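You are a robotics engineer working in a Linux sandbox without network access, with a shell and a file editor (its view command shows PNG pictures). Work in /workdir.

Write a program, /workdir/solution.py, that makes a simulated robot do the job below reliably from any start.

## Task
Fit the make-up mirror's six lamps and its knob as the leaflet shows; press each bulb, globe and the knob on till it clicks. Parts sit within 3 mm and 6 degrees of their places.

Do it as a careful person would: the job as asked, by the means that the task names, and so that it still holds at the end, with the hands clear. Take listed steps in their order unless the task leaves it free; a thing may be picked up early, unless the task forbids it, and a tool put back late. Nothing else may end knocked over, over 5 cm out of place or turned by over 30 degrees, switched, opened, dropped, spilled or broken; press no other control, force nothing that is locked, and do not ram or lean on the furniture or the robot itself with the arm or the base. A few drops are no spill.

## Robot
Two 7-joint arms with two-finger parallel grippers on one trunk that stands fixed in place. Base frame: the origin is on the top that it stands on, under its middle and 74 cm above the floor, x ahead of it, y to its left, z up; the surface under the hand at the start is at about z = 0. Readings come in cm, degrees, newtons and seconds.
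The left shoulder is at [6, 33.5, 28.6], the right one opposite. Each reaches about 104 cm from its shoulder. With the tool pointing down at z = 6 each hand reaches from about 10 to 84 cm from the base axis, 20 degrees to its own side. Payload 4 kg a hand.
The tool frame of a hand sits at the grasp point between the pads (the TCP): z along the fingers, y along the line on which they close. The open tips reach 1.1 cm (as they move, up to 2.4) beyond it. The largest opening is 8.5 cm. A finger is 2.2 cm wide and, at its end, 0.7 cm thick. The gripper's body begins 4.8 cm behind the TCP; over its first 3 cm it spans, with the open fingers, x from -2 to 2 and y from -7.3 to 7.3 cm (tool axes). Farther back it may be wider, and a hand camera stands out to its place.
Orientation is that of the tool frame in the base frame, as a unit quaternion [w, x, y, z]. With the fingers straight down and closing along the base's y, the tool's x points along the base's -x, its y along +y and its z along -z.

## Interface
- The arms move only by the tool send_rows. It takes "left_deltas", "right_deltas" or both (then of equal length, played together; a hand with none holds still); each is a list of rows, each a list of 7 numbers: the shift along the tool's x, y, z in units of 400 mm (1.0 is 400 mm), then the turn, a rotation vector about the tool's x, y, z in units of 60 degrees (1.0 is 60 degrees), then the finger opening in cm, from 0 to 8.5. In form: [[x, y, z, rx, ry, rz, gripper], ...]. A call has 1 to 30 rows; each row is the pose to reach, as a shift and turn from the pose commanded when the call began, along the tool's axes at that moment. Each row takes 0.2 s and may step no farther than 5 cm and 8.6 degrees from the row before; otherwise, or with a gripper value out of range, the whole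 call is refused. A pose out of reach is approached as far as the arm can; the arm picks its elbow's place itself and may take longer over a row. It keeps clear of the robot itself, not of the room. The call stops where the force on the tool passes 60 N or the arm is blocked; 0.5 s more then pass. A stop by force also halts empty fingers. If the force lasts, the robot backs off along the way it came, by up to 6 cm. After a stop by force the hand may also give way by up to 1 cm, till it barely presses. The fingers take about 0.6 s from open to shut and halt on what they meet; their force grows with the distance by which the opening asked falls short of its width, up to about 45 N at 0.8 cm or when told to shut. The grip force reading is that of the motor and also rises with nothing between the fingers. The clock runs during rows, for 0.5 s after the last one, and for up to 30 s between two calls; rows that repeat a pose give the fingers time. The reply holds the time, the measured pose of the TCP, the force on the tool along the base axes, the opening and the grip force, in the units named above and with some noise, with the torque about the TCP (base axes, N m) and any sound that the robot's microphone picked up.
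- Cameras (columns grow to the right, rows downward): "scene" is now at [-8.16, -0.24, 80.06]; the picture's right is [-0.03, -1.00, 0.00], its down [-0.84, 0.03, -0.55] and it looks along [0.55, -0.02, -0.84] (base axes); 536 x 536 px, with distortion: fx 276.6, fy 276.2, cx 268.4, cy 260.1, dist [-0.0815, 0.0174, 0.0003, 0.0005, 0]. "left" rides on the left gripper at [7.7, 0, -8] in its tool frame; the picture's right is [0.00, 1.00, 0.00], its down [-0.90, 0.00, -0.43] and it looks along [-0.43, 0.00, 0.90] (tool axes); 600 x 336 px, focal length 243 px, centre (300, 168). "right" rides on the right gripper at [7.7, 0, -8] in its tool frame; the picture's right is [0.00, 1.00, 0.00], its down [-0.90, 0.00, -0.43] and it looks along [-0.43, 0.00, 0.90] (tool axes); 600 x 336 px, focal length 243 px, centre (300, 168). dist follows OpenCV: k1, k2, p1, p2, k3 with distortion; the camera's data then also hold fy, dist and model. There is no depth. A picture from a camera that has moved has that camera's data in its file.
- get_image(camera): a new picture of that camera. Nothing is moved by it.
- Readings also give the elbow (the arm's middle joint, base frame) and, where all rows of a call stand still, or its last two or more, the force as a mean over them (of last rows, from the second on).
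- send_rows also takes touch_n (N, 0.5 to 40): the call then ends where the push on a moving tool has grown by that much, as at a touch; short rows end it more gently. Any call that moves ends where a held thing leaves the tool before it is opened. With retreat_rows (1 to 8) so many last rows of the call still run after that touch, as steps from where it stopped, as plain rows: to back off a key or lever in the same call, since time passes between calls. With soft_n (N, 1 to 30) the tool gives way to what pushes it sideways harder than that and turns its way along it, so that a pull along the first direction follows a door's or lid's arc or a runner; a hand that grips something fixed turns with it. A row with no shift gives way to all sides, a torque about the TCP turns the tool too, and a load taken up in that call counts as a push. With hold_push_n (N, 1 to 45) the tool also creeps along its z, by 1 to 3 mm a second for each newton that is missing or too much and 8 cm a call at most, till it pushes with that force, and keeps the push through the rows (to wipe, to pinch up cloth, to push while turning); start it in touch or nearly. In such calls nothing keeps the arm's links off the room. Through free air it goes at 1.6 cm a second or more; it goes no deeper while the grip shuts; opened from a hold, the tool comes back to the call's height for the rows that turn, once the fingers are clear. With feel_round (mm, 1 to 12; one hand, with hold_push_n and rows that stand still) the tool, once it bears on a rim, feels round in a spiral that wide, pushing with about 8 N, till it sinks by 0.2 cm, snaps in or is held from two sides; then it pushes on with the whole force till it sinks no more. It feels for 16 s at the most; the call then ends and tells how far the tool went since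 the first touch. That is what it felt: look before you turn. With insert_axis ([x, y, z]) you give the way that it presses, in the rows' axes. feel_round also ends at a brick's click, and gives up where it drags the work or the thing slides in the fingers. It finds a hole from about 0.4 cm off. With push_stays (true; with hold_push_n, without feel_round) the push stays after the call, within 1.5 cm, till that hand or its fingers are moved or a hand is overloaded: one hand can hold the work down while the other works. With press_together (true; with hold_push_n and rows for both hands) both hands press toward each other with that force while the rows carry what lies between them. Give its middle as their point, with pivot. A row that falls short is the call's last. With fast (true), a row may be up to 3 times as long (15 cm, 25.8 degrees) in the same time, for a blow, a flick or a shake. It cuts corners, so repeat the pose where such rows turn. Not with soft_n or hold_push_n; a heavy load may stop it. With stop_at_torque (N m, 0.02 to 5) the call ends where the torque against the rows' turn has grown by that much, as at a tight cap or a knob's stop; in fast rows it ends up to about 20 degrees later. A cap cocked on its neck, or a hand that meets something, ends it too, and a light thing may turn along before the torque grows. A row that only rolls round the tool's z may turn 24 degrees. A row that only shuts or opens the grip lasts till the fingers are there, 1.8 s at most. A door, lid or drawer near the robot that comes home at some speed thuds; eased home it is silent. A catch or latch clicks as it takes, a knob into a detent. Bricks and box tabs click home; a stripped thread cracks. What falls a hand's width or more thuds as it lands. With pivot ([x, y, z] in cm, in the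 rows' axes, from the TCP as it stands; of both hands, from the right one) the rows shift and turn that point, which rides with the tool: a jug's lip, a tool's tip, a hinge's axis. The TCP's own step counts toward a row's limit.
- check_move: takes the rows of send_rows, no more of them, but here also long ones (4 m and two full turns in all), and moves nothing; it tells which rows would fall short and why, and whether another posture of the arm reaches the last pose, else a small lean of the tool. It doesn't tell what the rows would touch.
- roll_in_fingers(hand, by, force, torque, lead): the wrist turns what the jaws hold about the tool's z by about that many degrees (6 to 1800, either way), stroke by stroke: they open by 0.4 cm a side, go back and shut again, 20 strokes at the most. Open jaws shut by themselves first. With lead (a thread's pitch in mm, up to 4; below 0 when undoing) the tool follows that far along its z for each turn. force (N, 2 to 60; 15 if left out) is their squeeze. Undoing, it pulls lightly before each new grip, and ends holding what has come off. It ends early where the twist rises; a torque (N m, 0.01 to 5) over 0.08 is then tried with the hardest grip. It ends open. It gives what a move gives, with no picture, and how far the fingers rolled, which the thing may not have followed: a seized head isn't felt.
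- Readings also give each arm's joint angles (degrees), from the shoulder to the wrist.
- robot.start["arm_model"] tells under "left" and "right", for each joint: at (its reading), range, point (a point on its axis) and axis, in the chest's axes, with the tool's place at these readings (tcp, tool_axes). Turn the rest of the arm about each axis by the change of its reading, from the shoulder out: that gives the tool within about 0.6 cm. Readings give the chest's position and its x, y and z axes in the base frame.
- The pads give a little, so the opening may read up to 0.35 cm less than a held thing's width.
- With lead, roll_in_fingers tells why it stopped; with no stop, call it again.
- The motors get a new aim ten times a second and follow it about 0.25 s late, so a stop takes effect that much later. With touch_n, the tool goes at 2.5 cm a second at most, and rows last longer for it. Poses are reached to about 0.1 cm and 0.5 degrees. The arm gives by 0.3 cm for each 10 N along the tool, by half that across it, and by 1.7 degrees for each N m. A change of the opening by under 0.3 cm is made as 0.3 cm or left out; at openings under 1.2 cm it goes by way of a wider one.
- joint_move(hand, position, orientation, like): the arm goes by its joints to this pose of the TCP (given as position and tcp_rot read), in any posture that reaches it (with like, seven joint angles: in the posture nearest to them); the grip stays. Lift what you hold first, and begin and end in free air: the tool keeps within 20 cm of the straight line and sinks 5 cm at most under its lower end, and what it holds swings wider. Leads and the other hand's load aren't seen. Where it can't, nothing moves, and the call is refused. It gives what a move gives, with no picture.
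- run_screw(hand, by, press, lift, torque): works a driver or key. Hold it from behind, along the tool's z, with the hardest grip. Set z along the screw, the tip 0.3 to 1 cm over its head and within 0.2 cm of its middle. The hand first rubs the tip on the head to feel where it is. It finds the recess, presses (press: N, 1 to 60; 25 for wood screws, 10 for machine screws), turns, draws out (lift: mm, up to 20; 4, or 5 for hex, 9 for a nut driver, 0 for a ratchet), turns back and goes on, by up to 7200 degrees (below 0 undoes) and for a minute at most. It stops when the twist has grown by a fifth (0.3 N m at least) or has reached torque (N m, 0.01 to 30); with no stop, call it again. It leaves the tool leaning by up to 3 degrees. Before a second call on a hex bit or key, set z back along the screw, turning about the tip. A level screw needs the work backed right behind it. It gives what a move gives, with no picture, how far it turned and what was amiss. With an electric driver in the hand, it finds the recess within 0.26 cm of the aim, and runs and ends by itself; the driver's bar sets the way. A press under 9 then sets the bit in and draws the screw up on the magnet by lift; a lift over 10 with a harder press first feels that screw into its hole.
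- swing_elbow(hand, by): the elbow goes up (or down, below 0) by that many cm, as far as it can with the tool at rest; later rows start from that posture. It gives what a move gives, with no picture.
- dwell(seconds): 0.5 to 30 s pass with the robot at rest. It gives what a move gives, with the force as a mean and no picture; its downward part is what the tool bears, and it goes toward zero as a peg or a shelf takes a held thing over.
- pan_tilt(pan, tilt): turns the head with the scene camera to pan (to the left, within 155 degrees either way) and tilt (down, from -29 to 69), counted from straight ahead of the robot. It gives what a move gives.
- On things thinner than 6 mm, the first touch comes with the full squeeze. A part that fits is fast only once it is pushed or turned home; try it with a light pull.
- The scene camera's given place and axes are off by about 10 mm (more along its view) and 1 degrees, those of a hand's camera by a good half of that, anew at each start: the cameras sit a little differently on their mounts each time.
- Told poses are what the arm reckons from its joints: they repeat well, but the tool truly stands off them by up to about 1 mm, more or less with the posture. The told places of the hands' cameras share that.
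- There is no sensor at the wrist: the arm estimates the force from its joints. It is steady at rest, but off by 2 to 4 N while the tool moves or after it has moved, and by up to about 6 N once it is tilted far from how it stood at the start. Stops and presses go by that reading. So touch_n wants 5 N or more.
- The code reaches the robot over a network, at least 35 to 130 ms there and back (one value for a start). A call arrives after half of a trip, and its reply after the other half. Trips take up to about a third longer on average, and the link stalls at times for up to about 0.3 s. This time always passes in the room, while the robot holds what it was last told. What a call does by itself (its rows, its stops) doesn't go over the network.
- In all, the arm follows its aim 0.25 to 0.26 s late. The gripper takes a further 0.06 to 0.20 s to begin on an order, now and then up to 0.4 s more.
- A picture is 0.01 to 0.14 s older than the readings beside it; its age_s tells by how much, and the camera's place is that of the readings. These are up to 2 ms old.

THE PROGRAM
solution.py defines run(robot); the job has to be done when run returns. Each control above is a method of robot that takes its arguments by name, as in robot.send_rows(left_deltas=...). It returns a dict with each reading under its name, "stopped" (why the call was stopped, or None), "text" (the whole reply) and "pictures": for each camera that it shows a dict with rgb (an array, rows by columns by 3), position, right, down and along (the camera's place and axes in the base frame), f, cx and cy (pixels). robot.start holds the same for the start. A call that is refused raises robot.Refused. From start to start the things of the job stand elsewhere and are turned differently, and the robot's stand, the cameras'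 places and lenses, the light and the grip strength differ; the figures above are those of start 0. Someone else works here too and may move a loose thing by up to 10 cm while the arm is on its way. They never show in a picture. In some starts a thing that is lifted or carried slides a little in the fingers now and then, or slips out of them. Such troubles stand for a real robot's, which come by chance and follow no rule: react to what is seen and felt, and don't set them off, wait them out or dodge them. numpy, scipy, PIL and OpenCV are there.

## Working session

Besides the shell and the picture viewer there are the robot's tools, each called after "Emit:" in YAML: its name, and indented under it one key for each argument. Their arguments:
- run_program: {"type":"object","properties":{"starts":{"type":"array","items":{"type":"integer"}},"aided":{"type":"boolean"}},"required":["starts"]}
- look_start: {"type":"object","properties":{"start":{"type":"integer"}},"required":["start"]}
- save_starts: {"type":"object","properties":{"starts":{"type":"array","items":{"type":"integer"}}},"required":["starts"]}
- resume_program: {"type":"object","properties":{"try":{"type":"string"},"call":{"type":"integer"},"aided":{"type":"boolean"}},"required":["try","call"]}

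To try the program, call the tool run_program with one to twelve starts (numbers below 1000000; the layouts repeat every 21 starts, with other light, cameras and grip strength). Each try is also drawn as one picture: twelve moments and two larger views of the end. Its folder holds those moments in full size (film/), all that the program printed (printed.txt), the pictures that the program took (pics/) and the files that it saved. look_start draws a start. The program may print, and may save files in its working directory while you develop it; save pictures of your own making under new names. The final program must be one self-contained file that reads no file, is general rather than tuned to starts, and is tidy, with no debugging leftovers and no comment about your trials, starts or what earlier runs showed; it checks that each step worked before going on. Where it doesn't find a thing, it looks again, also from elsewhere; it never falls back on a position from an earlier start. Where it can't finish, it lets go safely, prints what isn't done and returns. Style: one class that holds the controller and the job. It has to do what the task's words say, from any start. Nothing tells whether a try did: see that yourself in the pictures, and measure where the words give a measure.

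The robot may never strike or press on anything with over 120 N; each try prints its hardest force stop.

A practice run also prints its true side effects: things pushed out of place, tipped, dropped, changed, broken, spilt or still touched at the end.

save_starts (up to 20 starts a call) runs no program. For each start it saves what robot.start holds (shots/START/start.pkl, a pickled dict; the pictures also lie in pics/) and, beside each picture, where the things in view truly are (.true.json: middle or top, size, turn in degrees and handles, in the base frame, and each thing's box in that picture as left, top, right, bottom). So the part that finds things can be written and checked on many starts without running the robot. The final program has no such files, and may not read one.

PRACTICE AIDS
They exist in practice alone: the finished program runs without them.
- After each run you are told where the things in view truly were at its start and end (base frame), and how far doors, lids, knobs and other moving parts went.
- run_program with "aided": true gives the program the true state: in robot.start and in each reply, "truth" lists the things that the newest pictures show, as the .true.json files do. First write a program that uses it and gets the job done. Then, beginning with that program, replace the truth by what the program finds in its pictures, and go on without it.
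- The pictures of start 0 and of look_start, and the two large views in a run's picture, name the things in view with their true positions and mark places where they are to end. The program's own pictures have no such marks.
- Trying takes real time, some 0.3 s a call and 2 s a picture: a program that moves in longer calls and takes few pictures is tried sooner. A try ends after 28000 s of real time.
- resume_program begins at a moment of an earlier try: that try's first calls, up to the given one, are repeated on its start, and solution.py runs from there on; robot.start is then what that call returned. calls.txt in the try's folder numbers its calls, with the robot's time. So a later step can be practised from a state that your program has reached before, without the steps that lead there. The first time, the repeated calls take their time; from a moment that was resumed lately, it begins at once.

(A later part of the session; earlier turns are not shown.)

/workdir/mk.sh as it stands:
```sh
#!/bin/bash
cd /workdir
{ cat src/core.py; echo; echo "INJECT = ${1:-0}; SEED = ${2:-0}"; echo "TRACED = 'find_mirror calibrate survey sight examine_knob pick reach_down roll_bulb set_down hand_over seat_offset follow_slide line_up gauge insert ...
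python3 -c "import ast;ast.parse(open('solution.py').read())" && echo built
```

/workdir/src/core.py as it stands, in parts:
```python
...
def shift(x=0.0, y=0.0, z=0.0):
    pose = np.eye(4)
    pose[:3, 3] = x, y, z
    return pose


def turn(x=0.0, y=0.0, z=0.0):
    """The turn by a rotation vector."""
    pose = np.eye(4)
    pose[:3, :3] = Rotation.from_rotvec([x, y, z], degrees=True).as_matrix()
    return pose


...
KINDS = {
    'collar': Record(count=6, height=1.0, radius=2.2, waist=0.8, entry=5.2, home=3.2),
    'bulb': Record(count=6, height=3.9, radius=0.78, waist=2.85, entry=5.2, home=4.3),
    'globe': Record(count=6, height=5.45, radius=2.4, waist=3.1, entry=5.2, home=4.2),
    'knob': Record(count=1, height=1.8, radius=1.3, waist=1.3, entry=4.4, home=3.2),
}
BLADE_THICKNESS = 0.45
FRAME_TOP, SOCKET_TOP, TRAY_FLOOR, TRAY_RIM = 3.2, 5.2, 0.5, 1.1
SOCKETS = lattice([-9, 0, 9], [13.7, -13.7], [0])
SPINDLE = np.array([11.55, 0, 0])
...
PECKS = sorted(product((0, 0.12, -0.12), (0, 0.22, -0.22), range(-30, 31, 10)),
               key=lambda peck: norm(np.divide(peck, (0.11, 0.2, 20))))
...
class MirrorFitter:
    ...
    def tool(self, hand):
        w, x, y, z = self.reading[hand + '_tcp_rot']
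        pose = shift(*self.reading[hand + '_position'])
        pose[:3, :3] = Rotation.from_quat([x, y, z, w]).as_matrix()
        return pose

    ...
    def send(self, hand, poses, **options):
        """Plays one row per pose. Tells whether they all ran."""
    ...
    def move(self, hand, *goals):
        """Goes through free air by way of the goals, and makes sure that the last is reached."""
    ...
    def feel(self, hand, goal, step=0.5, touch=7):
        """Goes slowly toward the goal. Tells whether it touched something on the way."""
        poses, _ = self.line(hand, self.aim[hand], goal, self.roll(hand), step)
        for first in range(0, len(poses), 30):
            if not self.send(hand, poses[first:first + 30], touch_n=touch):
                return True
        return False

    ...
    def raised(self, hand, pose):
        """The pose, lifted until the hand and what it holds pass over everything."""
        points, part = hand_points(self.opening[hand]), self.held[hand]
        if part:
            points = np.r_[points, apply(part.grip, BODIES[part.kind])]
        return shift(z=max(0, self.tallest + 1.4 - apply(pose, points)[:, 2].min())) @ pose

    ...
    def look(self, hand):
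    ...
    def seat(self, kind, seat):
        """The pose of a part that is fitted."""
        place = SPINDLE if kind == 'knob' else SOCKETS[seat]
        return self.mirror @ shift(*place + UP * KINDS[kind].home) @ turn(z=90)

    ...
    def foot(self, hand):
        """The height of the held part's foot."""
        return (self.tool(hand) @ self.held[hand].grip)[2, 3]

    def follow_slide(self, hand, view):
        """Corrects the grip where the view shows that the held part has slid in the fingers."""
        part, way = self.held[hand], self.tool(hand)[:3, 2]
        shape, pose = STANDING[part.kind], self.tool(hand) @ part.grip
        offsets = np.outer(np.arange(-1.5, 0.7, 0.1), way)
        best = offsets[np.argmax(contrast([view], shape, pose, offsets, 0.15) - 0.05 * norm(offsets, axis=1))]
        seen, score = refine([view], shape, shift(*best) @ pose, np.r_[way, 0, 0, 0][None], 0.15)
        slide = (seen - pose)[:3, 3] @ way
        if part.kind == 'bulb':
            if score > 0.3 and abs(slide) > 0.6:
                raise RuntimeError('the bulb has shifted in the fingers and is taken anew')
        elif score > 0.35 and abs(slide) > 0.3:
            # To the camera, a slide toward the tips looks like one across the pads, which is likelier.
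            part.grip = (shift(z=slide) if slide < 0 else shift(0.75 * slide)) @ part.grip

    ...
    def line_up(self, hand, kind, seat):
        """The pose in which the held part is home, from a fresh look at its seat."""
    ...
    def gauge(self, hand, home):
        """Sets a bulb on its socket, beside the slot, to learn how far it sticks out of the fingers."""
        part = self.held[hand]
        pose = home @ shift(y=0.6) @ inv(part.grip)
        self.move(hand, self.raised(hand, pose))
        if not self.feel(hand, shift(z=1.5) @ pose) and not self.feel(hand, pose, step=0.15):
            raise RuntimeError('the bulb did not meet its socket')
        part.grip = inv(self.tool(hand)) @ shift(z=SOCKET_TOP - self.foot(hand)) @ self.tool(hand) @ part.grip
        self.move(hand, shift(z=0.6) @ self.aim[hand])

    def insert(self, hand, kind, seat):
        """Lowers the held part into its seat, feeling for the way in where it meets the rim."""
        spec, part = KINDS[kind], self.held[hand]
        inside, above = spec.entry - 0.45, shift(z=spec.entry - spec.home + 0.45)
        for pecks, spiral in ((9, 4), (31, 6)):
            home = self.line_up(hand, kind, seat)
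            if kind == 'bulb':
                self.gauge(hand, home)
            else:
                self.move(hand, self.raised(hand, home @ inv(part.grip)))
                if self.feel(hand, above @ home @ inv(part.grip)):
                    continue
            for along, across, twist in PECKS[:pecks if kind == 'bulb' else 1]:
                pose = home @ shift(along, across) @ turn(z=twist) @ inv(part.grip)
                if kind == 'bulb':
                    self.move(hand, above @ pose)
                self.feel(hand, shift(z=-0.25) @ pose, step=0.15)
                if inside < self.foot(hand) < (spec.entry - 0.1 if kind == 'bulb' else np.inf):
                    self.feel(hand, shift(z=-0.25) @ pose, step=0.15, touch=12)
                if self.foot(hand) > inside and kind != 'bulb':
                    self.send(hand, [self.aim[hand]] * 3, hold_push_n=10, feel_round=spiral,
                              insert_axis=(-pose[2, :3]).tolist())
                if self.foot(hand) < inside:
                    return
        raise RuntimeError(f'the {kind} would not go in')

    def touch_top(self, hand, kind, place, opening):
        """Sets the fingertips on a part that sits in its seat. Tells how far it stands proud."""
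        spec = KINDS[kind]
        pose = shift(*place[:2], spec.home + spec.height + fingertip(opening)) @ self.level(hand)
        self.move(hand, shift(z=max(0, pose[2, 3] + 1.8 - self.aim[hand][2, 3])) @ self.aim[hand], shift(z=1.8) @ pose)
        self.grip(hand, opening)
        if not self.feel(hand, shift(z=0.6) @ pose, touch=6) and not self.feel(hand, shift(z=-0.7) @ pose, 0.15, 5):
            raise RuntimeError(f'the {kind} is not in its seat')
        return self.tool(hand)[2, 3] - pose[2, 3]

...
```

```bash
cd /workdir && python3 - <<'E'
s=open('src/core.py').read()
i=s.index("    def insert(self, hand, kind, seat):"); j=s.index("    def touch_top(self")
new='''    def sunk(self, hand):
        """How far the held part's foot is under the rim of its seat."""
        return KINDS[self.held[hand].kind].entry - self.foot(hand)

    def peck(self, hand, home, pecks):
        """Tries a bulb's blade at several places and turns. Tells whether it went into the slot."""
        self.gauge(hand, home)
        for along, across, twist in pecks:
            pose = home @ shift(along, across) @ turn(z=twist) @ inv(self.held[hand].grip)
            self.move(hand, shift(z=SOCKET_TOP - home[2, 3] + 0.45) @ pose)
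            self.feel(hand, shift(z=-0.25) @ pose, step=0.15)
            if 0.1 < self.sunk(hand) < ENTERED:
                self.feel(hand, shift(z=-0.25) @ pose, step=0.15, touch=12)
            if self.sunk(hand) > ENTERED:
                return True
        return False

    def lower_in(self, hand, home, spiral):
        """Lowers a round part, feeling round where it meets the rim. Tells whether it went into its seat."""
        part = self.held[hand]
        spec, pose = KINDS[part.kind], home @ inv(part.grip)
        self.move(hand, self.raised(hand, pose))
        if self.feel(hand, shift(z=spec.entry - spec.home + 0.45) @ pose):
            return False
        for touch in (7, 12):
            self.feel(hand, shift(z=-0.25) @ pose, step=0.15, touch=touch)
            if self.sunk(hand) > ENTERED:
                return True
        self.send(hand, [self.aim[hand]] * 3, hold_push_n=10, feel_round=spiral, insert_axis=(-pose[2, :3]).tolist())
        return self.sunk(hand) > ENTERED

    def insert(self, hand, kind, seat):
        """Brings the held part into its seat, searching more widely after a second look."""
        for pecks, spiral in ((9, 4), (31, 6)):
            home = self.line_up(hand, kind, seat)
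            if self.peck(hand, home, PECKS[:pecks]) if kind == 'bulb' else self.lower_in(hand, home, spiral):
                return
        raise RuntimeError(f'the {kind} would not go in')

'''
s=s[:i]+new+s[j:]
a="""        part.grip = inv(self.tool(hand)) @ shift(z=SOCKET_TOP - self.foot(hand)) @ self.tool(hand) @ part.grip
        self.move(hand, shift(z=0.6) @ self.aim[hand])
"""
b="""        part.grip = inv(self.tool(hand)) @ shift(z=self.sunk(hand)) @ self.tool(hand) @ part.grip
        self.move(hand, shift(z=1.2) @ self.aim[hand])
"""
assert a in s; s=s.replace(a,b)
# put sunk next to foot
k=s.index("    def sunk(self"); l=s.index("    def peck(self"); blk=s[k:l]; s=s[:k]+s[l:]
m=s.index("    def follow_slide(self"); s=s[:m]+blk+s[m:]
a="BLADE_THICKNESS = 0.45\n"
b="BLADE_THICKNESS = 0.45\nENTERED = 0.45  # A part whose foot is so far under the rim of its seat can be let go.\n"
s=s.replace(a,b)
open('src/core.py','w').write(s)
E
./mk.sh; awk 'length>120' src/core.py
```

```text
built
```

Emit:
run_program:
  starts: [100,202,112,113,114,115,116,117,118,119,120,122]

```text
start 100: the program ran to its end; ended at 895 s after 588 calls; force stops 0; side effects: none; picture: runs/027_start100/film.png
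truly, at the start (base frame, cm): lamp collar middle [36.4, -27.7, 1.0], turned 88.0 degrees; lamp collar middle [43.9, -27.9, 1.0], turned 88.0 degrees; lamp collar middle [51.4, -28.2, 1.0], turned 88.0 degrees; lamp collar middle [36.5, 35.5, 1.0], turned 90.0 degrees; lamp collar middle [48.5, 51.0, 0.5], turned -51.0 degrees; lamp collar middle [57.8, 38.5, 1.0], turned -101.0 degrees; plug-in bulb middle [36.6, -21.5, 2.6], turned 178.0 degrees; opal globe middle [36.2, -35.1, 3.2], turned 88.0 degrees; plug-in bulb middle [44.1, -21.7, 2.6], turned 178.0 degrees; opal globe middle [43.7, -35.3, 3.2], turned 88.0 degrees; plug-in bulb middle [51.6, -22.0, 2.6], turned 178.0 degrees; opal globe middle [51.1, -35.6, 3.2], turned 88.0 degrees; plug-in bulb middle [36.5, 29.3, 2.6], turned 180.0 degrees; opal globe middle [36.5, 42.9, 3.2], turned 90.0 degrees; plug-in bulb middle [41.7, 27.7, 1.3], turned -119.0 degrees; opal globe middle [36.6, 51.3, 2.7], turned 14.0 degrees
truly, at the end (base frame, cm): lamp collar middle [38.1, -9.7, 3.7], turned 118.0 degrees; lamp collar middle [47.0, -9.6, 3.7], turned 103.0 degrees; lamp collar middle [56.0, -9.7, 3.7], turned 104.0 degrees; lamp collar middle [37.9, 17.6, 3.7], turned 75.0 degrees; lamp collar middle [47.0, 17.7, 3.7], turned -110.0 degrees; lamp collar middle [56.0, 17.6, 3.7], turned -146.0 degrees; opal globe middle [38.0, -9.7, 6.9], turned 134.0 degrees; opal globe middle [47.0, -9.7, 6.9], turned 132.0 degrees; opal globe middle [56.0, -9.7, 6.9], turned 129.0 degrees; opal globe middle [38.0, 17.7, 6.9], turned 45.0 degrees; opal globe middle [47.0, 17.7, 6.9], turned -45.0 degrees; opal globe middle [56.0, 17.7, 6.9], turned 59.0 degrees; dimmer knob middle [58.6, 4.0, 4.1], turned -175.0 degrees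; purple tray middle [47.0, 36.5, 0.8], turned 90.0 degrees; teal tray middle [46.8, -29.0, 0.8], turned 88.0 degrees
all six lamps and the knob are fitted
t 894.9 calls 588 clicks 13

start 202: the program ran to its end; ended at 1007 s after 643 calls; force stops 0; side effects: none; picture: runs/027_start202/film.png
truly, at the start (base frame, cm): lamp collar middle [36.5, -27.5, 1.0], turned 90.0 degrees; lamp collar middle [44.0, -27.5, 1.0], turned 90.0 degrees; lamp collar middle [51.5, -27.5, 1.0], turned 90.0 degrees; lamp collar middle [36.5, 35.5, 1.0], turned 90.0 degrees; lamp collar middle [44.0, 35.5, 1.0], turned 90.0 degrees; lamp collar middle [53.1, 33.5, 1.0], turned 99.0 degrees; plug-in bulb middle [36.5, -21.3, 2.6], turned -180.0 degrees; opal globe middle [36.5, -34.9, 3.2], turned 90.0 degrees; plug-in bulb middle [44.0, -21.3, 2.6], turned 180.0 degrees; opal globe middle [44.0, -34.9, 3.2], turned 90.0 degrees; plug-in bulb middle [51.5, -21.3, 2.6], turned -180.0 degrees; opal globe middle [51.5, -34.9, 3.2], turned 90.0 degrees; plug-in bulb middle [26.6, 34.1, 0.8], turned 154.0 degrees; opal globe middle [36.5, 42.9, 3.2], turned 90.0 degrees; plug-in bulb middle [58.3, 31.2, 1.3], turned 120.0 degrees; opal globe middle [58.2, 43.6, 3.2], turned -11.0 degrees
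truly, at the end (base frame, cm): lamp collar middle [38.0, -9.7, 3.7], turned 120.0 degrees; lamp collar middle [47.0, -9.7, 3.7], turned 105.0 degrees; lamp collar middle [56.0, -9.7, 3.7], turned 105.0 degrees; lamp collar middle [38.0, 17.6, 3.7], turned 45.0 degrees; lamp collar middle [47.0, 17.6, 3.7], turned 60.0 degrees; lamp collar middle [56.0, 17.6, 3.7], turned 68.0 degrees; opal globe middle [37.9, -9.7, 6.9], turned 136.0 degrees; opal globe middle [46.9, -9.7, 6.9], turned 135.0 degrees; opal globe middle [55.9, -9.7, 6.9], turned 135.0 degrees; opal globe middle [38.0, 17.7, 6.9], turned 45.0 degrees; opal globe middle [56.0, 17.7, 6.9], turned -42.0 degrees; opal globe middle [47.0, 17.7, 6.9], turned 27.0 degrees; dimmer knob middle [58.6, 4.0, 4.1], turned 34.0 degrees; purple tray middle [47.0, 36.5, 0.8], turned 90.0 degrees; teal tray middle [46.9, -28.5, 0.8], turned 90.0 degrees
all six lamps and the knob are fitted
t 1006.7 calls 643 clicks 13

start 112: the program ran to its end; ended at 2030 s after 1209 calls; force stops 0; side effects: none; picture: runs/027_start112/film.png
truly, at the start (base frame, cm): lamp collar middle [37.2, -38.1, 1.0], turned 90.0 degrees; lamp collar middle [44.7, -38.0, 1.0], turned 90.0 degrees; lamp collar middle [52.2, -38.0, 1.0], turned 90.0 degrees; lamp collar middle [44.1, 32.9, 1.0], turned 115.0 degrees; lamp collar middle [38.6, 40.6, 0.5], turned -149.0 degrees; lamp collar middle [46.0, 41.3, 0.5], turned -20.0 degrees; plug-in bulb middle [29.2, -45.2, 0.8], turned -69.0 degrees; opal globe middle [37.3, -45.5, 3.2], turned 90.0 degrees; plug-in bulb middle [44.7, -31.8, 2.6], turned -180.0 degrees; opal globe middle [44.8, -45.4, 3.2], turned 90.0 degrees; plug-in bulb middle [52.2, -31.8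, 2.6], turned -180.0 degrees; opal globe middle [52.3, -45.4, 3.2], turned 90.0 degrees; plug-in bulb middle [36.5, 19.3, 2.6], turned 180.0 degrees; opal globe middle [36.5, 32.9, 3.2], turned 90.0 degrees; plug-in bulb middle [60.3, 30.8, 1.3], turned -29.0 degrees; opal globe middle [56.7, 41.1, 2.7], turned -77.0 degrees
truly, at the end (base frame, cm): lamp collar middle [38.0, -19.8, 3.7], turned 105.0 degrees; lamp collar middle [47.1, -19.7, 3.7], turned 120.0 degrees; lamp collar middle [56.1, -19.6, 3.7], turned 105.0 degrees; lamp collar middle [47.0, 7.6, 3.7], turned 84.0 degrees; lamp collar middle [38.0, 7.7, 3.7], turned 166.0 degrees; lamp collar middle [56.1, 7.7, 3.7], turned -50.0 degrees; opal globe middle [38.0, -19.7, 6.9], turned 135.0 degrees; opal globe middle [47.0, -19.7, 6.9], turned 122.0 degrees; opal globe middle [56.0, -19.7, 6.9], turned -108.0 degrees; opal globe middle [47.0, 7.7, 6.9], turned 59.0 degrees; opal globe middle [56.0, 7.7, 6.9], turned -137.0 degrees; opal globe middle [38.0, 7.7, 6.9], turned 44.0 degrees; dimmer knob middle [58.6, -6.0, 4.1], turned 60.0 degrees; teal tray middle [47.7, -39.0, 0.8], turned 90.0 degrees; purple tray middle [47.0, 26.5, 0.8], turned 90.0 degrees
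trying again: the collar has moved
trying again: the collar has moved
trying again: the collar has moved
all six lamps and the knob are fitted
t 2029.9 calls 1209 clicks 13

start 113: the program ran to its end; ended at 892 s after 582 calls; force stops 0; side effects: none; picture: runs/027_start113/film.png
truly, at the start (base frame, cm): lamp collar middle [36.5, -37.5, 1.0], turned 90.0 degrees; lamp collar middle [44.0, -37.5, 1.0], turned 90.0 degrees; lamp collar middle [51.5, -37.5, 1.0], turned 90.0 degrees; lamp collar middle [35.2, 24.0, 1.0], turned 14.0 degrees; lamp collar middle [36.6, 33.1, 1.0], turned -178.0 degrees; lamp collar middle [51.5, 25.5, 1.0], turned 90.0 degrees; plug-in bulb middle [36.5, -31.3, 2.6], turned 180.0 degrees; opal globe middle [36.5, -44.9, 3.2], turned 90.0 degrees; plug-in bulb middle [44.0, -31.3, 2.6], turned 180.0 degrees; opal globe middle [44.0, -44.9, 3.2], turned 90.0 degrees; plug-in bulb middle [51.5, -31.3, 2.6], turned 180.0 degrees; opal globe middle [51.5, -44.9, 3.2], turned 90.0 degrees; plug-in bulb middle [36.5, 19.3, 2.6], turned 180.0 degrees; opal globe middle [54.4, 41.2, 2.7], turned 93.0 degrees; plug-in bulb middle [40.7, 20.4, 1.3], turned -80.0 degrees; opal globe middle [44.6, 41.2, 2.7], turned 11.0 degrees
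truly, at the end (base frame, cm): lamp collar middle [38.0, -19.7, 3.7], turned 135.0 degrees; lamp collar middle [46.9, -19.7, 3.7], turned 120.0 degrees; lamp collar middle [56.0, -19.7, 3.7], turned 120.0 degrees; lamp collar middle [38.0, 7.7, 3.7], turned -30.0 degrees; lamp collar middle [47.0, 7.6, 3.7], turned 137.0 degrees; lamp collar middle [56.0, 7.8, 3.7], turned 60.0 degrees; opal globe middle [38.0, -19.7, 6.9], turned 136.0 degrees; opal globe middle [47.0, -19.7, 6.9], turned 136.0 degrees; opal globe middle [56.0, -19.7, 6.9], turned 135.0 degrees; opal globe middle [47.0, 7.7, 6.9], turned 47.0 degrees; opal globe middle [38.0, 7.7, 6.9], turned -32.0 degrees; opal globe middle [56.0, 7.7, 6.9], turned -61.0 degrees; dimmer knob middle [58.6, -6.0, 4.1], turned 150.0 degrees; teal tray middle [46.9, -38.5, 0.8], turned 90.0 degrees; purple tray middle [47.0, 26.5, 0.8], turned 90.0 degrees
all six lamps and the knob are fitted
t 892.3 calls 582 clicks 13

start 114: the program ran to its end; ended at 949 s after 613 calls; force stops 0; side effects: none; picture: runs/027_start114/film.png
truly, at the start (base frame, cm): lamp collar middle [37.7, -37.5, 1.0], turned 88.0 degrees; lamp collar middle [45.2, -37.8, 1.0], turned 88.0 degrees; lamp collar middle [52.7, -38.2, 1.0], turned 88.0 degrees; lamp collar middle [44.0, 25.8, 1.0], turned 165.0 degrees; lamp collar middle [55.8, 41.3, 0.5], turned -7.0 degrees; lamp collar middle [51.5, 25.5, 1.0], turned 90.0 degrees; plug-in bulb middle [38.0, -31.3, 2.6], turned 178.0 degrees; opal globe middle [37.4, -44.9, 3.2], turned 88.0 degrees; plug-in bulb middle [45.4, -31.7, 2.6], turned 178.0 degrees; opal globe middle [44.9, -45.2, 3.2], turned 88.0 degrees; plug-in bulb middle [52.9, -32.0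, 2.6], turned 178.0 degrees; opal globe middle [52.4, -45.6, 3.2], turned 88.0 degrees; plug-in bulb middle [26.6, 24.0, 0.8], turned 167.0 degrees; opal globe middle [36.5, 32.9, 3.2], turned 90.0 degrees; plug-in bulb middle [55.3, 20.0, 1.3], turned 62.0 degrees; opal globe middle [42.6, 41.3, 2.7], turned -91.0 degrees
truly, at the end (base frame, cm): lamp collar middle [38.0, -19.6, 3.7], turned 133.0 degrees; lamp collar middle [47.0, -19.7, 3.7], turned 118.0 degrees; lamp collar middle [56.0, -19.7, 3.7], turned 118.0 degrees; lamp collar middle [38.0, 7.7, 3.7], turned 134.0 degrees; lamp collar middle [56.1, 7.7, 3.7], turned -52.0 degrees; lamp collar middle [47.0, 7.6, 3.7], turned 60.0 degrees; opal globe middle [38.0, -19.7, 6.9], turned 133.0 degrees; opal globe middle [47.0, -19.7, 6.9], turned 134.0 degrees; opal globe middle [56.0, -19.7, 6.9], turned 118.0 degrees; opal globe middle [38.0, 7.7, 6.9], turned 45.0 degrees; opal globe middle [47.0, 7.7, 6.9], turned -135.0 degrees; opal globe middle [56.0, 7.7, 6.9], turned -77.0 degrees; dimmer knob middle [58.6, -6.0, 4.1], turned 44.0 degrees; teal tray middle [48.1, -39.0, 0.8], turned 88.0 degrees; purple tray middle [46.9, 26.5, 0.8], turned 90.0 degrees
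all six lamps and the knob are fitted
t 948.9 calls 613 clicks 13

start 115: the program ran to its end; ended at 1024 s after 661 calls; force stops 0; side effects: none; picture: runs/027_start115/film.png
truly, at the start (base frame, cm): lamp collar middle [37.2, -37.5, 1.0], turned 91.0 degrees; lamp collar middle [44.7, -37.4, 1.0], turned 91.0 degrees; lamp collar middle [52.2, -37.3, 1.0], turned 91.0 degrees; lamp collar middle [36.5, 25.5, 1.0], turned 90.0 degrees; lamp collar middle [44.0, 25.5, 1.0], turned 90.0 degrees; lamp collar middle [50.2, 25.5, 1.0], turned 12.0 degrees; plug-in bulb middle [37.1, -31.3, 2.6], turned -179.0 degrees; opal globe middle [37.3, -44.9, 3.2], turned 91.0 degrees; plug-in bulb middle [44.6, -31.2, 2.6], turned -179.0 degrees; opal globe middle [44.8, -44.8, 3.2], turned 91.0 degrees; plug-in bulb middle [52.1, -31.1, 2.6], turned -179.0 degrees; opal globe middle [52.3, -44.7, 3.2], turned 91.0 degrees; plug-in bulb middle [30.4, 23.5, 0.8], turned 146.0 degrees; opal globe middle [43.9, 41.1, 2.7], turned -120.0 degrees; plug-in bulb middle [33.8, 34.5, 1.3], turned 158.0 degrees; opal globe middle [44.0, 32.9, 3.2], turned 90.0 degrees
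truly, at the end (base frame, cm): lamp collar middle [37.9, -19.7, 3.7], turned 136.0 degrees; lamp collar middle [47.1, -19.7, 3.7], turned 120.0 degrees; lamp collar middle [56.0, -19.7, 3.7], turned 106.0 degrees; lamp collar middle [38.0, 7.7, 3.7], turned 75.0 degrees; lamp collar middle [47.0, 7.6, 3.7], turned 60.0 degrees; lamp collar middle [55.9, 7.7, 3.7], turned -6.0 degrees; opal globe middle [38.0, -19.7, 6.9], turned 136.0 degrees; opal globe middle [47.0, -19.7, 6.9], turned 138.0 degrees; opal globe middle [56.0, -19.7, 6.9], turned 136.0 degrees; opal globe middle [38.0, 7.7, 6.9], turned -166.0 degrees; opal globe middle [47.0, 7.7, 6.9], turned 65.0 degrees; opal globe middle [56.0, 7.7, 6.9], turned -64.0 degrees; dimmer knob middle [58.6, -6.0, 4.1], turned -174.0 degrees; teal tray middle [47.7, -38.4, 0.8], turned 91.0 degrees; purple tray middle [47.0, 26.5, 0.8], turned 90.0 degrees
trying again: the collar is no longer under the hand
trying again: the bulb slipped out of the left hand
all six lamps and the knob are fitted
t 1023.8 calls 661 clicks 13

start 116: the program ran to its end; ended at 889 s after 577 calls; force stops 0; side effects: none; picture: runs/027_start116/film.png
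truly, at the start (base frame, cm): lamp collar middle [38.0, -27.9, 1.0], turned 89.0 degrees; lamp collar middle [45.5, -28.0, 1.0], turned 89.0 degrees; lamp collar middle [53.0, -28.1, 1.0], turned 89.0 degrees; lamp collar middle [43.5, 36.2, 1.0], turned 118.0 degrees; lamp collar middle [58.8, 37.7, 1.0], turned -30.0 degrees; lamp collar middle [51.5, 35.5, 1.0], turned 90.0 degrees; plug-in bulb middle [38.1, -21.7, 2.6], turned 179.0 degrees; opal globe middle [37.9, -35.3, 3.2], turned 89.0 degrees; plug-in bulb middle [45.6, -21.8, 2.6], turned 179.0 degrees; opal globe middle [45.4, -35.4, 3.2], turned 89.0 degrees; plug-in bulb middle [53.1, -21.9, 2.6], turned 179.0 degrees; opal globe middle [52.9, -35.5, 3.2], turned 89.0 degrees; plug-in bulb middle [27.8, 32.6, 0.8], turned 149.0 degrees; opal globe middle [36.5, 42.9, 3.2], turned 90.0 degrees; plug-in bulb middle [45.9, 30.8, 1.3], turned 4.0 degrees; opal globe middle [44.0, 42.9, 3.2], turned 90.0 degrees
truly, at the end (base frame, cm): lamp collar middle [38.1, -9.7, 3.7], turned 119.0 degrees; lamp collar middle [47.0, -9.6, 3.7], turned 104.0 degrees; lamp collar middle [56.0, -9.7, 3.7], turned 104.0 degrees; lamp collar middle [38.0, 17.6, 3.7], turned 88.0 degrees; lamp collar middle [56.1, 17.7, 3.7], turned -76.0 degrees; lamp collar middle [47.0, 17.6, 3.7], turned 60.0 degrees; opal globe middle [38.0, -9.7, 6.9], turned 134.0 degrees; opal globe middle [47.0, -9.7, 6.9], turned 134.0 degrees; opal globe middle [56.0, -9.7, 6.9], turned 133.0 degrees; opal globe middle [38.0, 17.7, 6.9], turned 44.0 degrees; opal globe middle [47.0, 17.7, 6.9], turned 45.0 degrees; opal globe middle [56.0, 17.7, 6.9], turned -143.0 degrees; dimmer knob middle [58.6, 4.0, 4.1], turned 13.0 degrees; purple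 tray middle [47.0, 36.5, 0.8], turned 90.0 degrees; teal tray middle [48.4, -29.0, 0.8], turned 89.0 degrees
all six lamps and the knob are fitted
t 889.2 calls 577 clicks 13

start 117: the program ran to its end; ended at 1054 s after 675 calls; force stops 0; side effects: none; picture: runs/027_start117/film.png
truly, at the start (base frame, cm): lamp collar middle [36.1, -38.6, 1.0], turned 91.0 degrees; lamp collar middle [43.6, -38.5, 1.0], turned 91.0 degrees; lamp collar middle [51.1, -38.4, 1.0], turned 91.0 degrees; lamp collar middle [39.2, 41.3, 0.5], turned -10.0 degrees; lamp collar middle [58.4, 41.3, 0.5], turned 70.0 degrees; lamp collar middle [34.7, 25.4, 1.0], turned 2.0 degrees; plug-in bulb middle [36.0, -32.4, 2.6], turned -179.0 degrees; opal globe middle [36.2, -46.0, 3.2], turned 91.0 degrees; plug-in bulb middle [43.5, -32.3, 2.6], turned -179.0 degrees; opal globe middle [43.7, -45.9, 3.2], turned 91.0 degrees; plug-in bulb middle [51.0, -32.2, 2.6], turned -179.0 degrees; opal globe middle [51.2, -45.8, 3.2], turned 91.0 degrees; plug-in bulb middle [36.5, 19.3, 2.6], turned -180.0 degrees; opal globe middle [36.5, 32.9, 3.2], turned 90.0 degrees; plug-in bulb middle [55.2, 17.1, 1.3], turned -83.0 degrees; opal globe middle [44.6, 27.9, 3.2], turned -16.0 degrees
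truly, at the end (base frame, cm): lamp collar middle [38.1, -19.6, 3.7], turned 135.0 degrees; lamp collar middle [47.1, -19.7, 3.7], turned 120.0 degrees; lamp collar middle [56.0, -19.6, 3.7], turned 120.0 degrees; lamp collar middle [47.0, 7.7, 3.7], turned -70.0 degrees; lamp collar middle [56.0, 7.6, 3.7], turned 25.0 degrees; lamp collar middle [38.0, 7.6, 3.7], turned -58.0 degrees; opal globe middle [38.0, -19.7, 6.9], turned 151.0 degrees; opal globe middle [47.0, -19.7, 6.9], turned 136.0 degrees; opal globe middle [56.0, -19.7, 6.9], turned 135.0 degrees; opal globe middle [38.0, 7.7, 6.9], turned 46.0 degrees; opal globe middle [47.0, 7.7, 6.9], turned -46.0 degrees; opal globe middle [56.0, 7.7, 6.9], turned 156.0 degrees; dimmer knob middle [58.6, -6.0, 4.1], turned 132.0 degrees; teal tray middle [46.5, -39.5, 0.8], turned 91.0 degrees; purple tray middle [47.0, 26.5, 0.8], turned 90.0 degrees
trying again: the collar slipped out of the right hand
trying again: the right arm was stopped: stopped in row 1 (right hand): the held thing left the tool; the commanded pose is now the measured one
all six lamps and the knob are fitted
t 1053.5 calls 675 clicks 13

start 118: the program ran to its end; ended at 984 s after 642 calls; force stops 0; side effects: none; picture: runs/027_start118/film.png
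truly, at the start (base frame, cm): lamp collar middle [36.5, -27.5, 1.0], turned 90.0 degrees; lamp collar middle [44.0, -27.5, 1.0], turned 90.0 degrees; lamp collar middle [51.5, -27.5, 1.0], turned 90.0 degrees; lamp collar middle [36.5, 35.5, 1.0], turned 90.0 degrees; lamp collar middle [44.0, 35.5, 1.0], turned 90.0 degrees; lamp collar middle [53.1, 33.5, 1.0], turned 99.0 degrees; plug-in bulb middle [36.5, -21.3, 2.6], turned 180.0 degrees; opal globe middle [36.5, -34.9, 3.2], turned 90.0 degrees; plug-in bulb middle [44.0, -21.3, 2.6], turned 180.0 degrees; opal globe middle [44.0, -34.9, 3.2], turned 90.0 degrees; plug-in bulb middle [51.5, -21.3, 2.6], turned 180.0 degrees; opal globe middle [51.5, -34.9, 3.2], turned 90.0 degrees; plug-in bulb middle [26.6, 34.1, 0.8], turned 154.0 degrees; opal globe middle [36.5, 42.9, 3.2], turned 90.0 degrees; plug-in bulb middle [58.3, 31.2, 1.3], turned 120.0 degrees; opal globe middle [58.2, 43.6, 3.2], turned -11.0 degrees
truly, at the end (base frame, cm): lamp collar middle [38.0, -9.6, 3.7], turned 105.0 degrees; lamp collar middle [47.0, -9.6, 3.7], turned 120.0 degrees; lamp collar middle [56.0, -9.7, 3.7], turned 105.0 degrees; lamp collar middle [38.0, 17.7, 3.7], turned 75.0 degrees; lamp collar middle [47.0, 17.6, 3.7], turned 60.0 degrees; lamp collar middle [56.0, 17.7, 3.7], turned 69.0 degrees; opal globe middle [38.0, -9.7, 6.9], turned 135.0 degrees; opal globe middle [47.0, -9.7, 6.9], turned 135.0 degrees; opal globe middle [56.0, -9.7, 6.9], turned 137.0 degrees; opal globe middle [38.0, 17.7, 6.9], turned 45.0 degrees; opal globe middle [56.0, 17.7, 6.9], turned -43.0 degrees; opal globe middle [47.0, 17.7, 6.9], turned 25.0 degrees; dimmer knob middle [58.6, 4.0, 4.1], turned 34.0 degrees; purple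 tray middle [47.0, 36.5, 0.8], turned 90.0 degrees; teal tray middle [47.0, -28.5, 0.8], turned 90.0 degrees
all six lamps and the knob are fitted
t 984.2 calls 642 clicks 13

start 119: the program ran to its end; ended at 978 s after 642 calls; force stops 0; side effects: none; picture: runs/027_start119/film.png
truly, at the start (base frame, cm): lamp collar middle [36.5, -37.5, 1.0], turned 90.0 degrees; lamp collar middle [44.0, -37.5, 1.0], turned 90.0 degrees; lamp collar middle [51.5, -37.5, 1.0], turned 90.0 degrees; lamp collar middle [36.5, 25.5, 1.0], turned 90.0 degrees; lamp collar middle [49.4, 40.9, 0.5], turned 100.0 degrees; lamp collar middle [46.5, 23.0, 1.0], turned -165.0 degrees; plug-in bulb middle [36.5, -31.3, 2.6], turned 180.0 degrees; opal globe middle [36.5, -44.9, 3.2], turned 90.0 degrees; plug-in bulb middle [44.0, -31.3, 2.6], turned 180.0 degrees; opal globe middle [44.0, -44.9, 3.2], turned 90.0 degrees; plug-in bulb middle [51.5, -31.3, 2.6], turned 180.0 degrees; opal globe middle [51.5, -44.9, 3.2], turned 90.0 degrees; plug-in bulb middle [26.7, 26.9, 0.8], turned -30.0 degrees; opal globe middle [40.0, 40.7, 2.7], turned 16.0 degrees; plug-in bulb middle [34.3, 34.7, 1.3], turned 3.0 degrees; opal globe middle [44.0, 32.9, 3.2], turned 90.0 degrees
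truly, at the end (base frame, cm): lamp collar middle [38.1, -19.7, 3.7], turned 135.0 degrees; lamp collar middle [46.9, -19.7, 3.7], turned 112.0 degrees; lamp collar middle [56.1, -19.7, 3.7], turned 105.0 degrees; lamp collar middle [38.0, 7.6, 3.7], turned 60.0 degrees; lamp collar middle [56.0, 7.6, 3.7], turned 55.0 degrees; lamp collar middle [47.0, 7.7, 3.7], turned 165.0 degrees; opal globe middle [38.0, -19.7, 6.9], turned 135.0 degrees; opal globe middle [47.0, -19.7, 6.9], turned 136.0 degrees; opal globe middle [56.0, -19.7, 6.9], turned 135.0 degrees; opal globe middle [38.0, 7.7, 6.9], turned -31.0 degrees; opal globe middle [47.0, 7.7, 6.9], turned 45.0 degrees; opal globe middle [56.0, 7.7, 6.9], turned 136.0 degrees; dimmer knob middle [58.6, -6.0, 4.1], turned -43.0 degrees; teal tray middle [47.0, -38.5, 0.8], turned 90.0 degrees; purple tray middle [47.0, 26.5, 0.8], turned 90.0 degrees
all six lamps and the knob are fitted
t 978.4 calls 642 clicks 13

start 120: the program ran to its end; ended at 941 s after 604 calls; force stops 0; side effects: none; picture: runs/027_start120/film.png
truly, at the start (base frame, cm): lamp collar middle [38.6, -27.8, 1.0], turned 88.0 degrees; lamp collar middle [46.1, -28.0, 1.0], turned 88.0 degrees; lamp collar middle [53.6, -28.2, 1.0], turned 88.0 degrees; lamp collar middle [35.2, 50.2, 0.5], turned 131.0 degrees; lamp collar middle [49.5, 33.3, 1.0], turned 98.0 degrees; lamp collar middle [57.8, 43.1, 1.0], turned 88.0 degrees; plug-in bulb middle [38.7, -21.6, 2.6], turned 178.0 degrees; opal globe middle [38.4, -35.2, 3.2], turned 88.0 degrees; plug-in bulb middle [46.2, -21.8, 2.6], turned 178.0 degrees; opal globe middle [45.9, -35.4, 3.2], turned 88.0 degrees; plug-in bulb middle [53.7, -22.0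, 2.6], turned 178.0 degrees; opal globe middle [53.4, -35.6, 3.2], turned 88.0 degrees; plug-in bulb middle [33.4, 34.6, 1.3], turned 172.0 degrees; opal globe middle [36.5, 42.9, 3.2], turned 90.0 degrees; plug-in bulb middle [48.4, 27.8, 1.3], turned -111.0 degrees; opal globe middle [44.0, 42.9, 3.2], turned 90.0 degrees
truly, at the end (base frame, cm): lamp collar middle [37.9, -9.7, 3.7], turned 119.0 degrees; lamp collar middle [47.0, -9.7, 3.7], turned 119.0 degrees; lamp collar middle [55.9, -9.7, 3.7], turned 118.0 degrees; lamp collar middle [38.0, 17.6, 3.7], turned 86.0 degrees; lamp collar middle [47.0, 17.7, 3.7], turned 64.0 degrees; lamp collar middle [56.0, 17.7, 3.7], turned 44.0 degrees; opal globe middle [38.0, -9.7, 6.9], turned 133.0 degrees; opal globe middle [47.0, -9.7, 6.9], turned 134.0 degrees; opal globe middle [56.0, -9.7, 6.9], turned 129.0 degrees; opal globe middle [38.0, 17.7, 6.9], turned 45.0 degrees; opal globe middle [47.0, 17.7, 6.9], turned 60.0 degrees; opal globe middle [56.0, 17.7, 6.9], turned -104.0 degrees; dimmer knob middle [58.6, 4.0, 4.1], turned 19.0 degrees; purple tray middle [47.0, 36.5, 0.8], turned 90.0 degrees; teal tray middle [49.0, -29.1, 0.8], turned 88.0 degrees
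all six lamps and the knob are fitted
t 940.7 calls 604 clicks 13

start 122: the program ran to its end; ended at 1181 s after 720 calls; force stops 0; side effects: none; picture: runs/027_start122/film.png
truly, at the start (base frame, cm): lamp collar middle [35.7, -38.2, 1.0], turned 89.0 degrees; lamp collar middle [43.2, -38.3, 1.0], turned 89.0 degrees; lamp collar middle [50.7, -38.3, 1.0], turned 89.0 degrees; lamp collar middle [55.0, 41.3, 0.5], turned 114.0 degrees; lamp collar middle [44.0, 25.5, 1.0], turned 90.0 degrees; lamp collar middle [50.1, 23.0, 1.0], turned 175.0 degrees; plug-in bulb middle [35.8, -32.0, 2.6], turned 179.0 degrees; opal globe middle [35.6, -45.6, 3.2], turned 89.0 degrees; plug-in bulb middle [43.3, -32.1, 2.6], turned 179.0 degrees; opal globe middle [43.1, -45.7, 3.2], turned 89.0 degrees; plug-in bulb middle [50.8, -32.1, 2.6], turned 179.0 degrees; opal globe middle [50.6, -45.7, 3.2], turned 89.0 degrees; plug-in bulb middle [25.8, 24.3, 0.8], turned 144.0 degrees; opal globe middle [46.8, 40.9, 2.7], turned -164.0 degrees; plug-in bulb middle [60.6, 18.6, 1.3], turned -171.0 degrees; opal globe middle [36.5, 25.7, 3.2], turned -36.0 degrees
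truly, at the end (base frame, cm): lamp collar middle [38.1, -19.7, 3.7], turned -85.0 degrees; lamp collar middle [47.0, -19.6, 3.7], turned 120.0 degrees; lamp collar middle [56.0, -19.7, 3.7], turned 120.0 degrees; lamp collar middle [56.1, 7.7, 3.7], turned 70.0 degrees; lamp collar middle [38.0, 7.7, 3.7], turned 60.0 degrees; lamp collar middle [47.0, 7.6, 3.7], turned 145.0 degrees; opal globe middle [38.0, -19.7, 6.9], turned 131.0 degrees; opal globe middle [47.0, -19.7, 6.9], turned 135.0 degrees; opal globe middle [56.0, -19.7, 6.9], turned 135.0 degrees; opal globe middle [47.0, 7.7, 6.9], turned 151.0 degrees; opal globe middle [38.0, 7.7, 6.9], turned -65.0 degrees; opal globe middle [56.0, 7.7, 6.9], turned 60.0 degrees; dimmer knob middle [58.6, -6.0, 4.1], turned 12.0 degrees; teal tray middle [46.1, -39.3, 0.8], turned 90.0 degrees; purple tray middle [47.0, 26.5, 0.8], turned 90.0 degrees
trying again: the collar slipped out of the right hand
trying again: something is in the way of the collar
trying again: the fingers did not get down beside the collar
all six lamps and the knob are fitted
t 1181.2 calls 720 clicks 13
```

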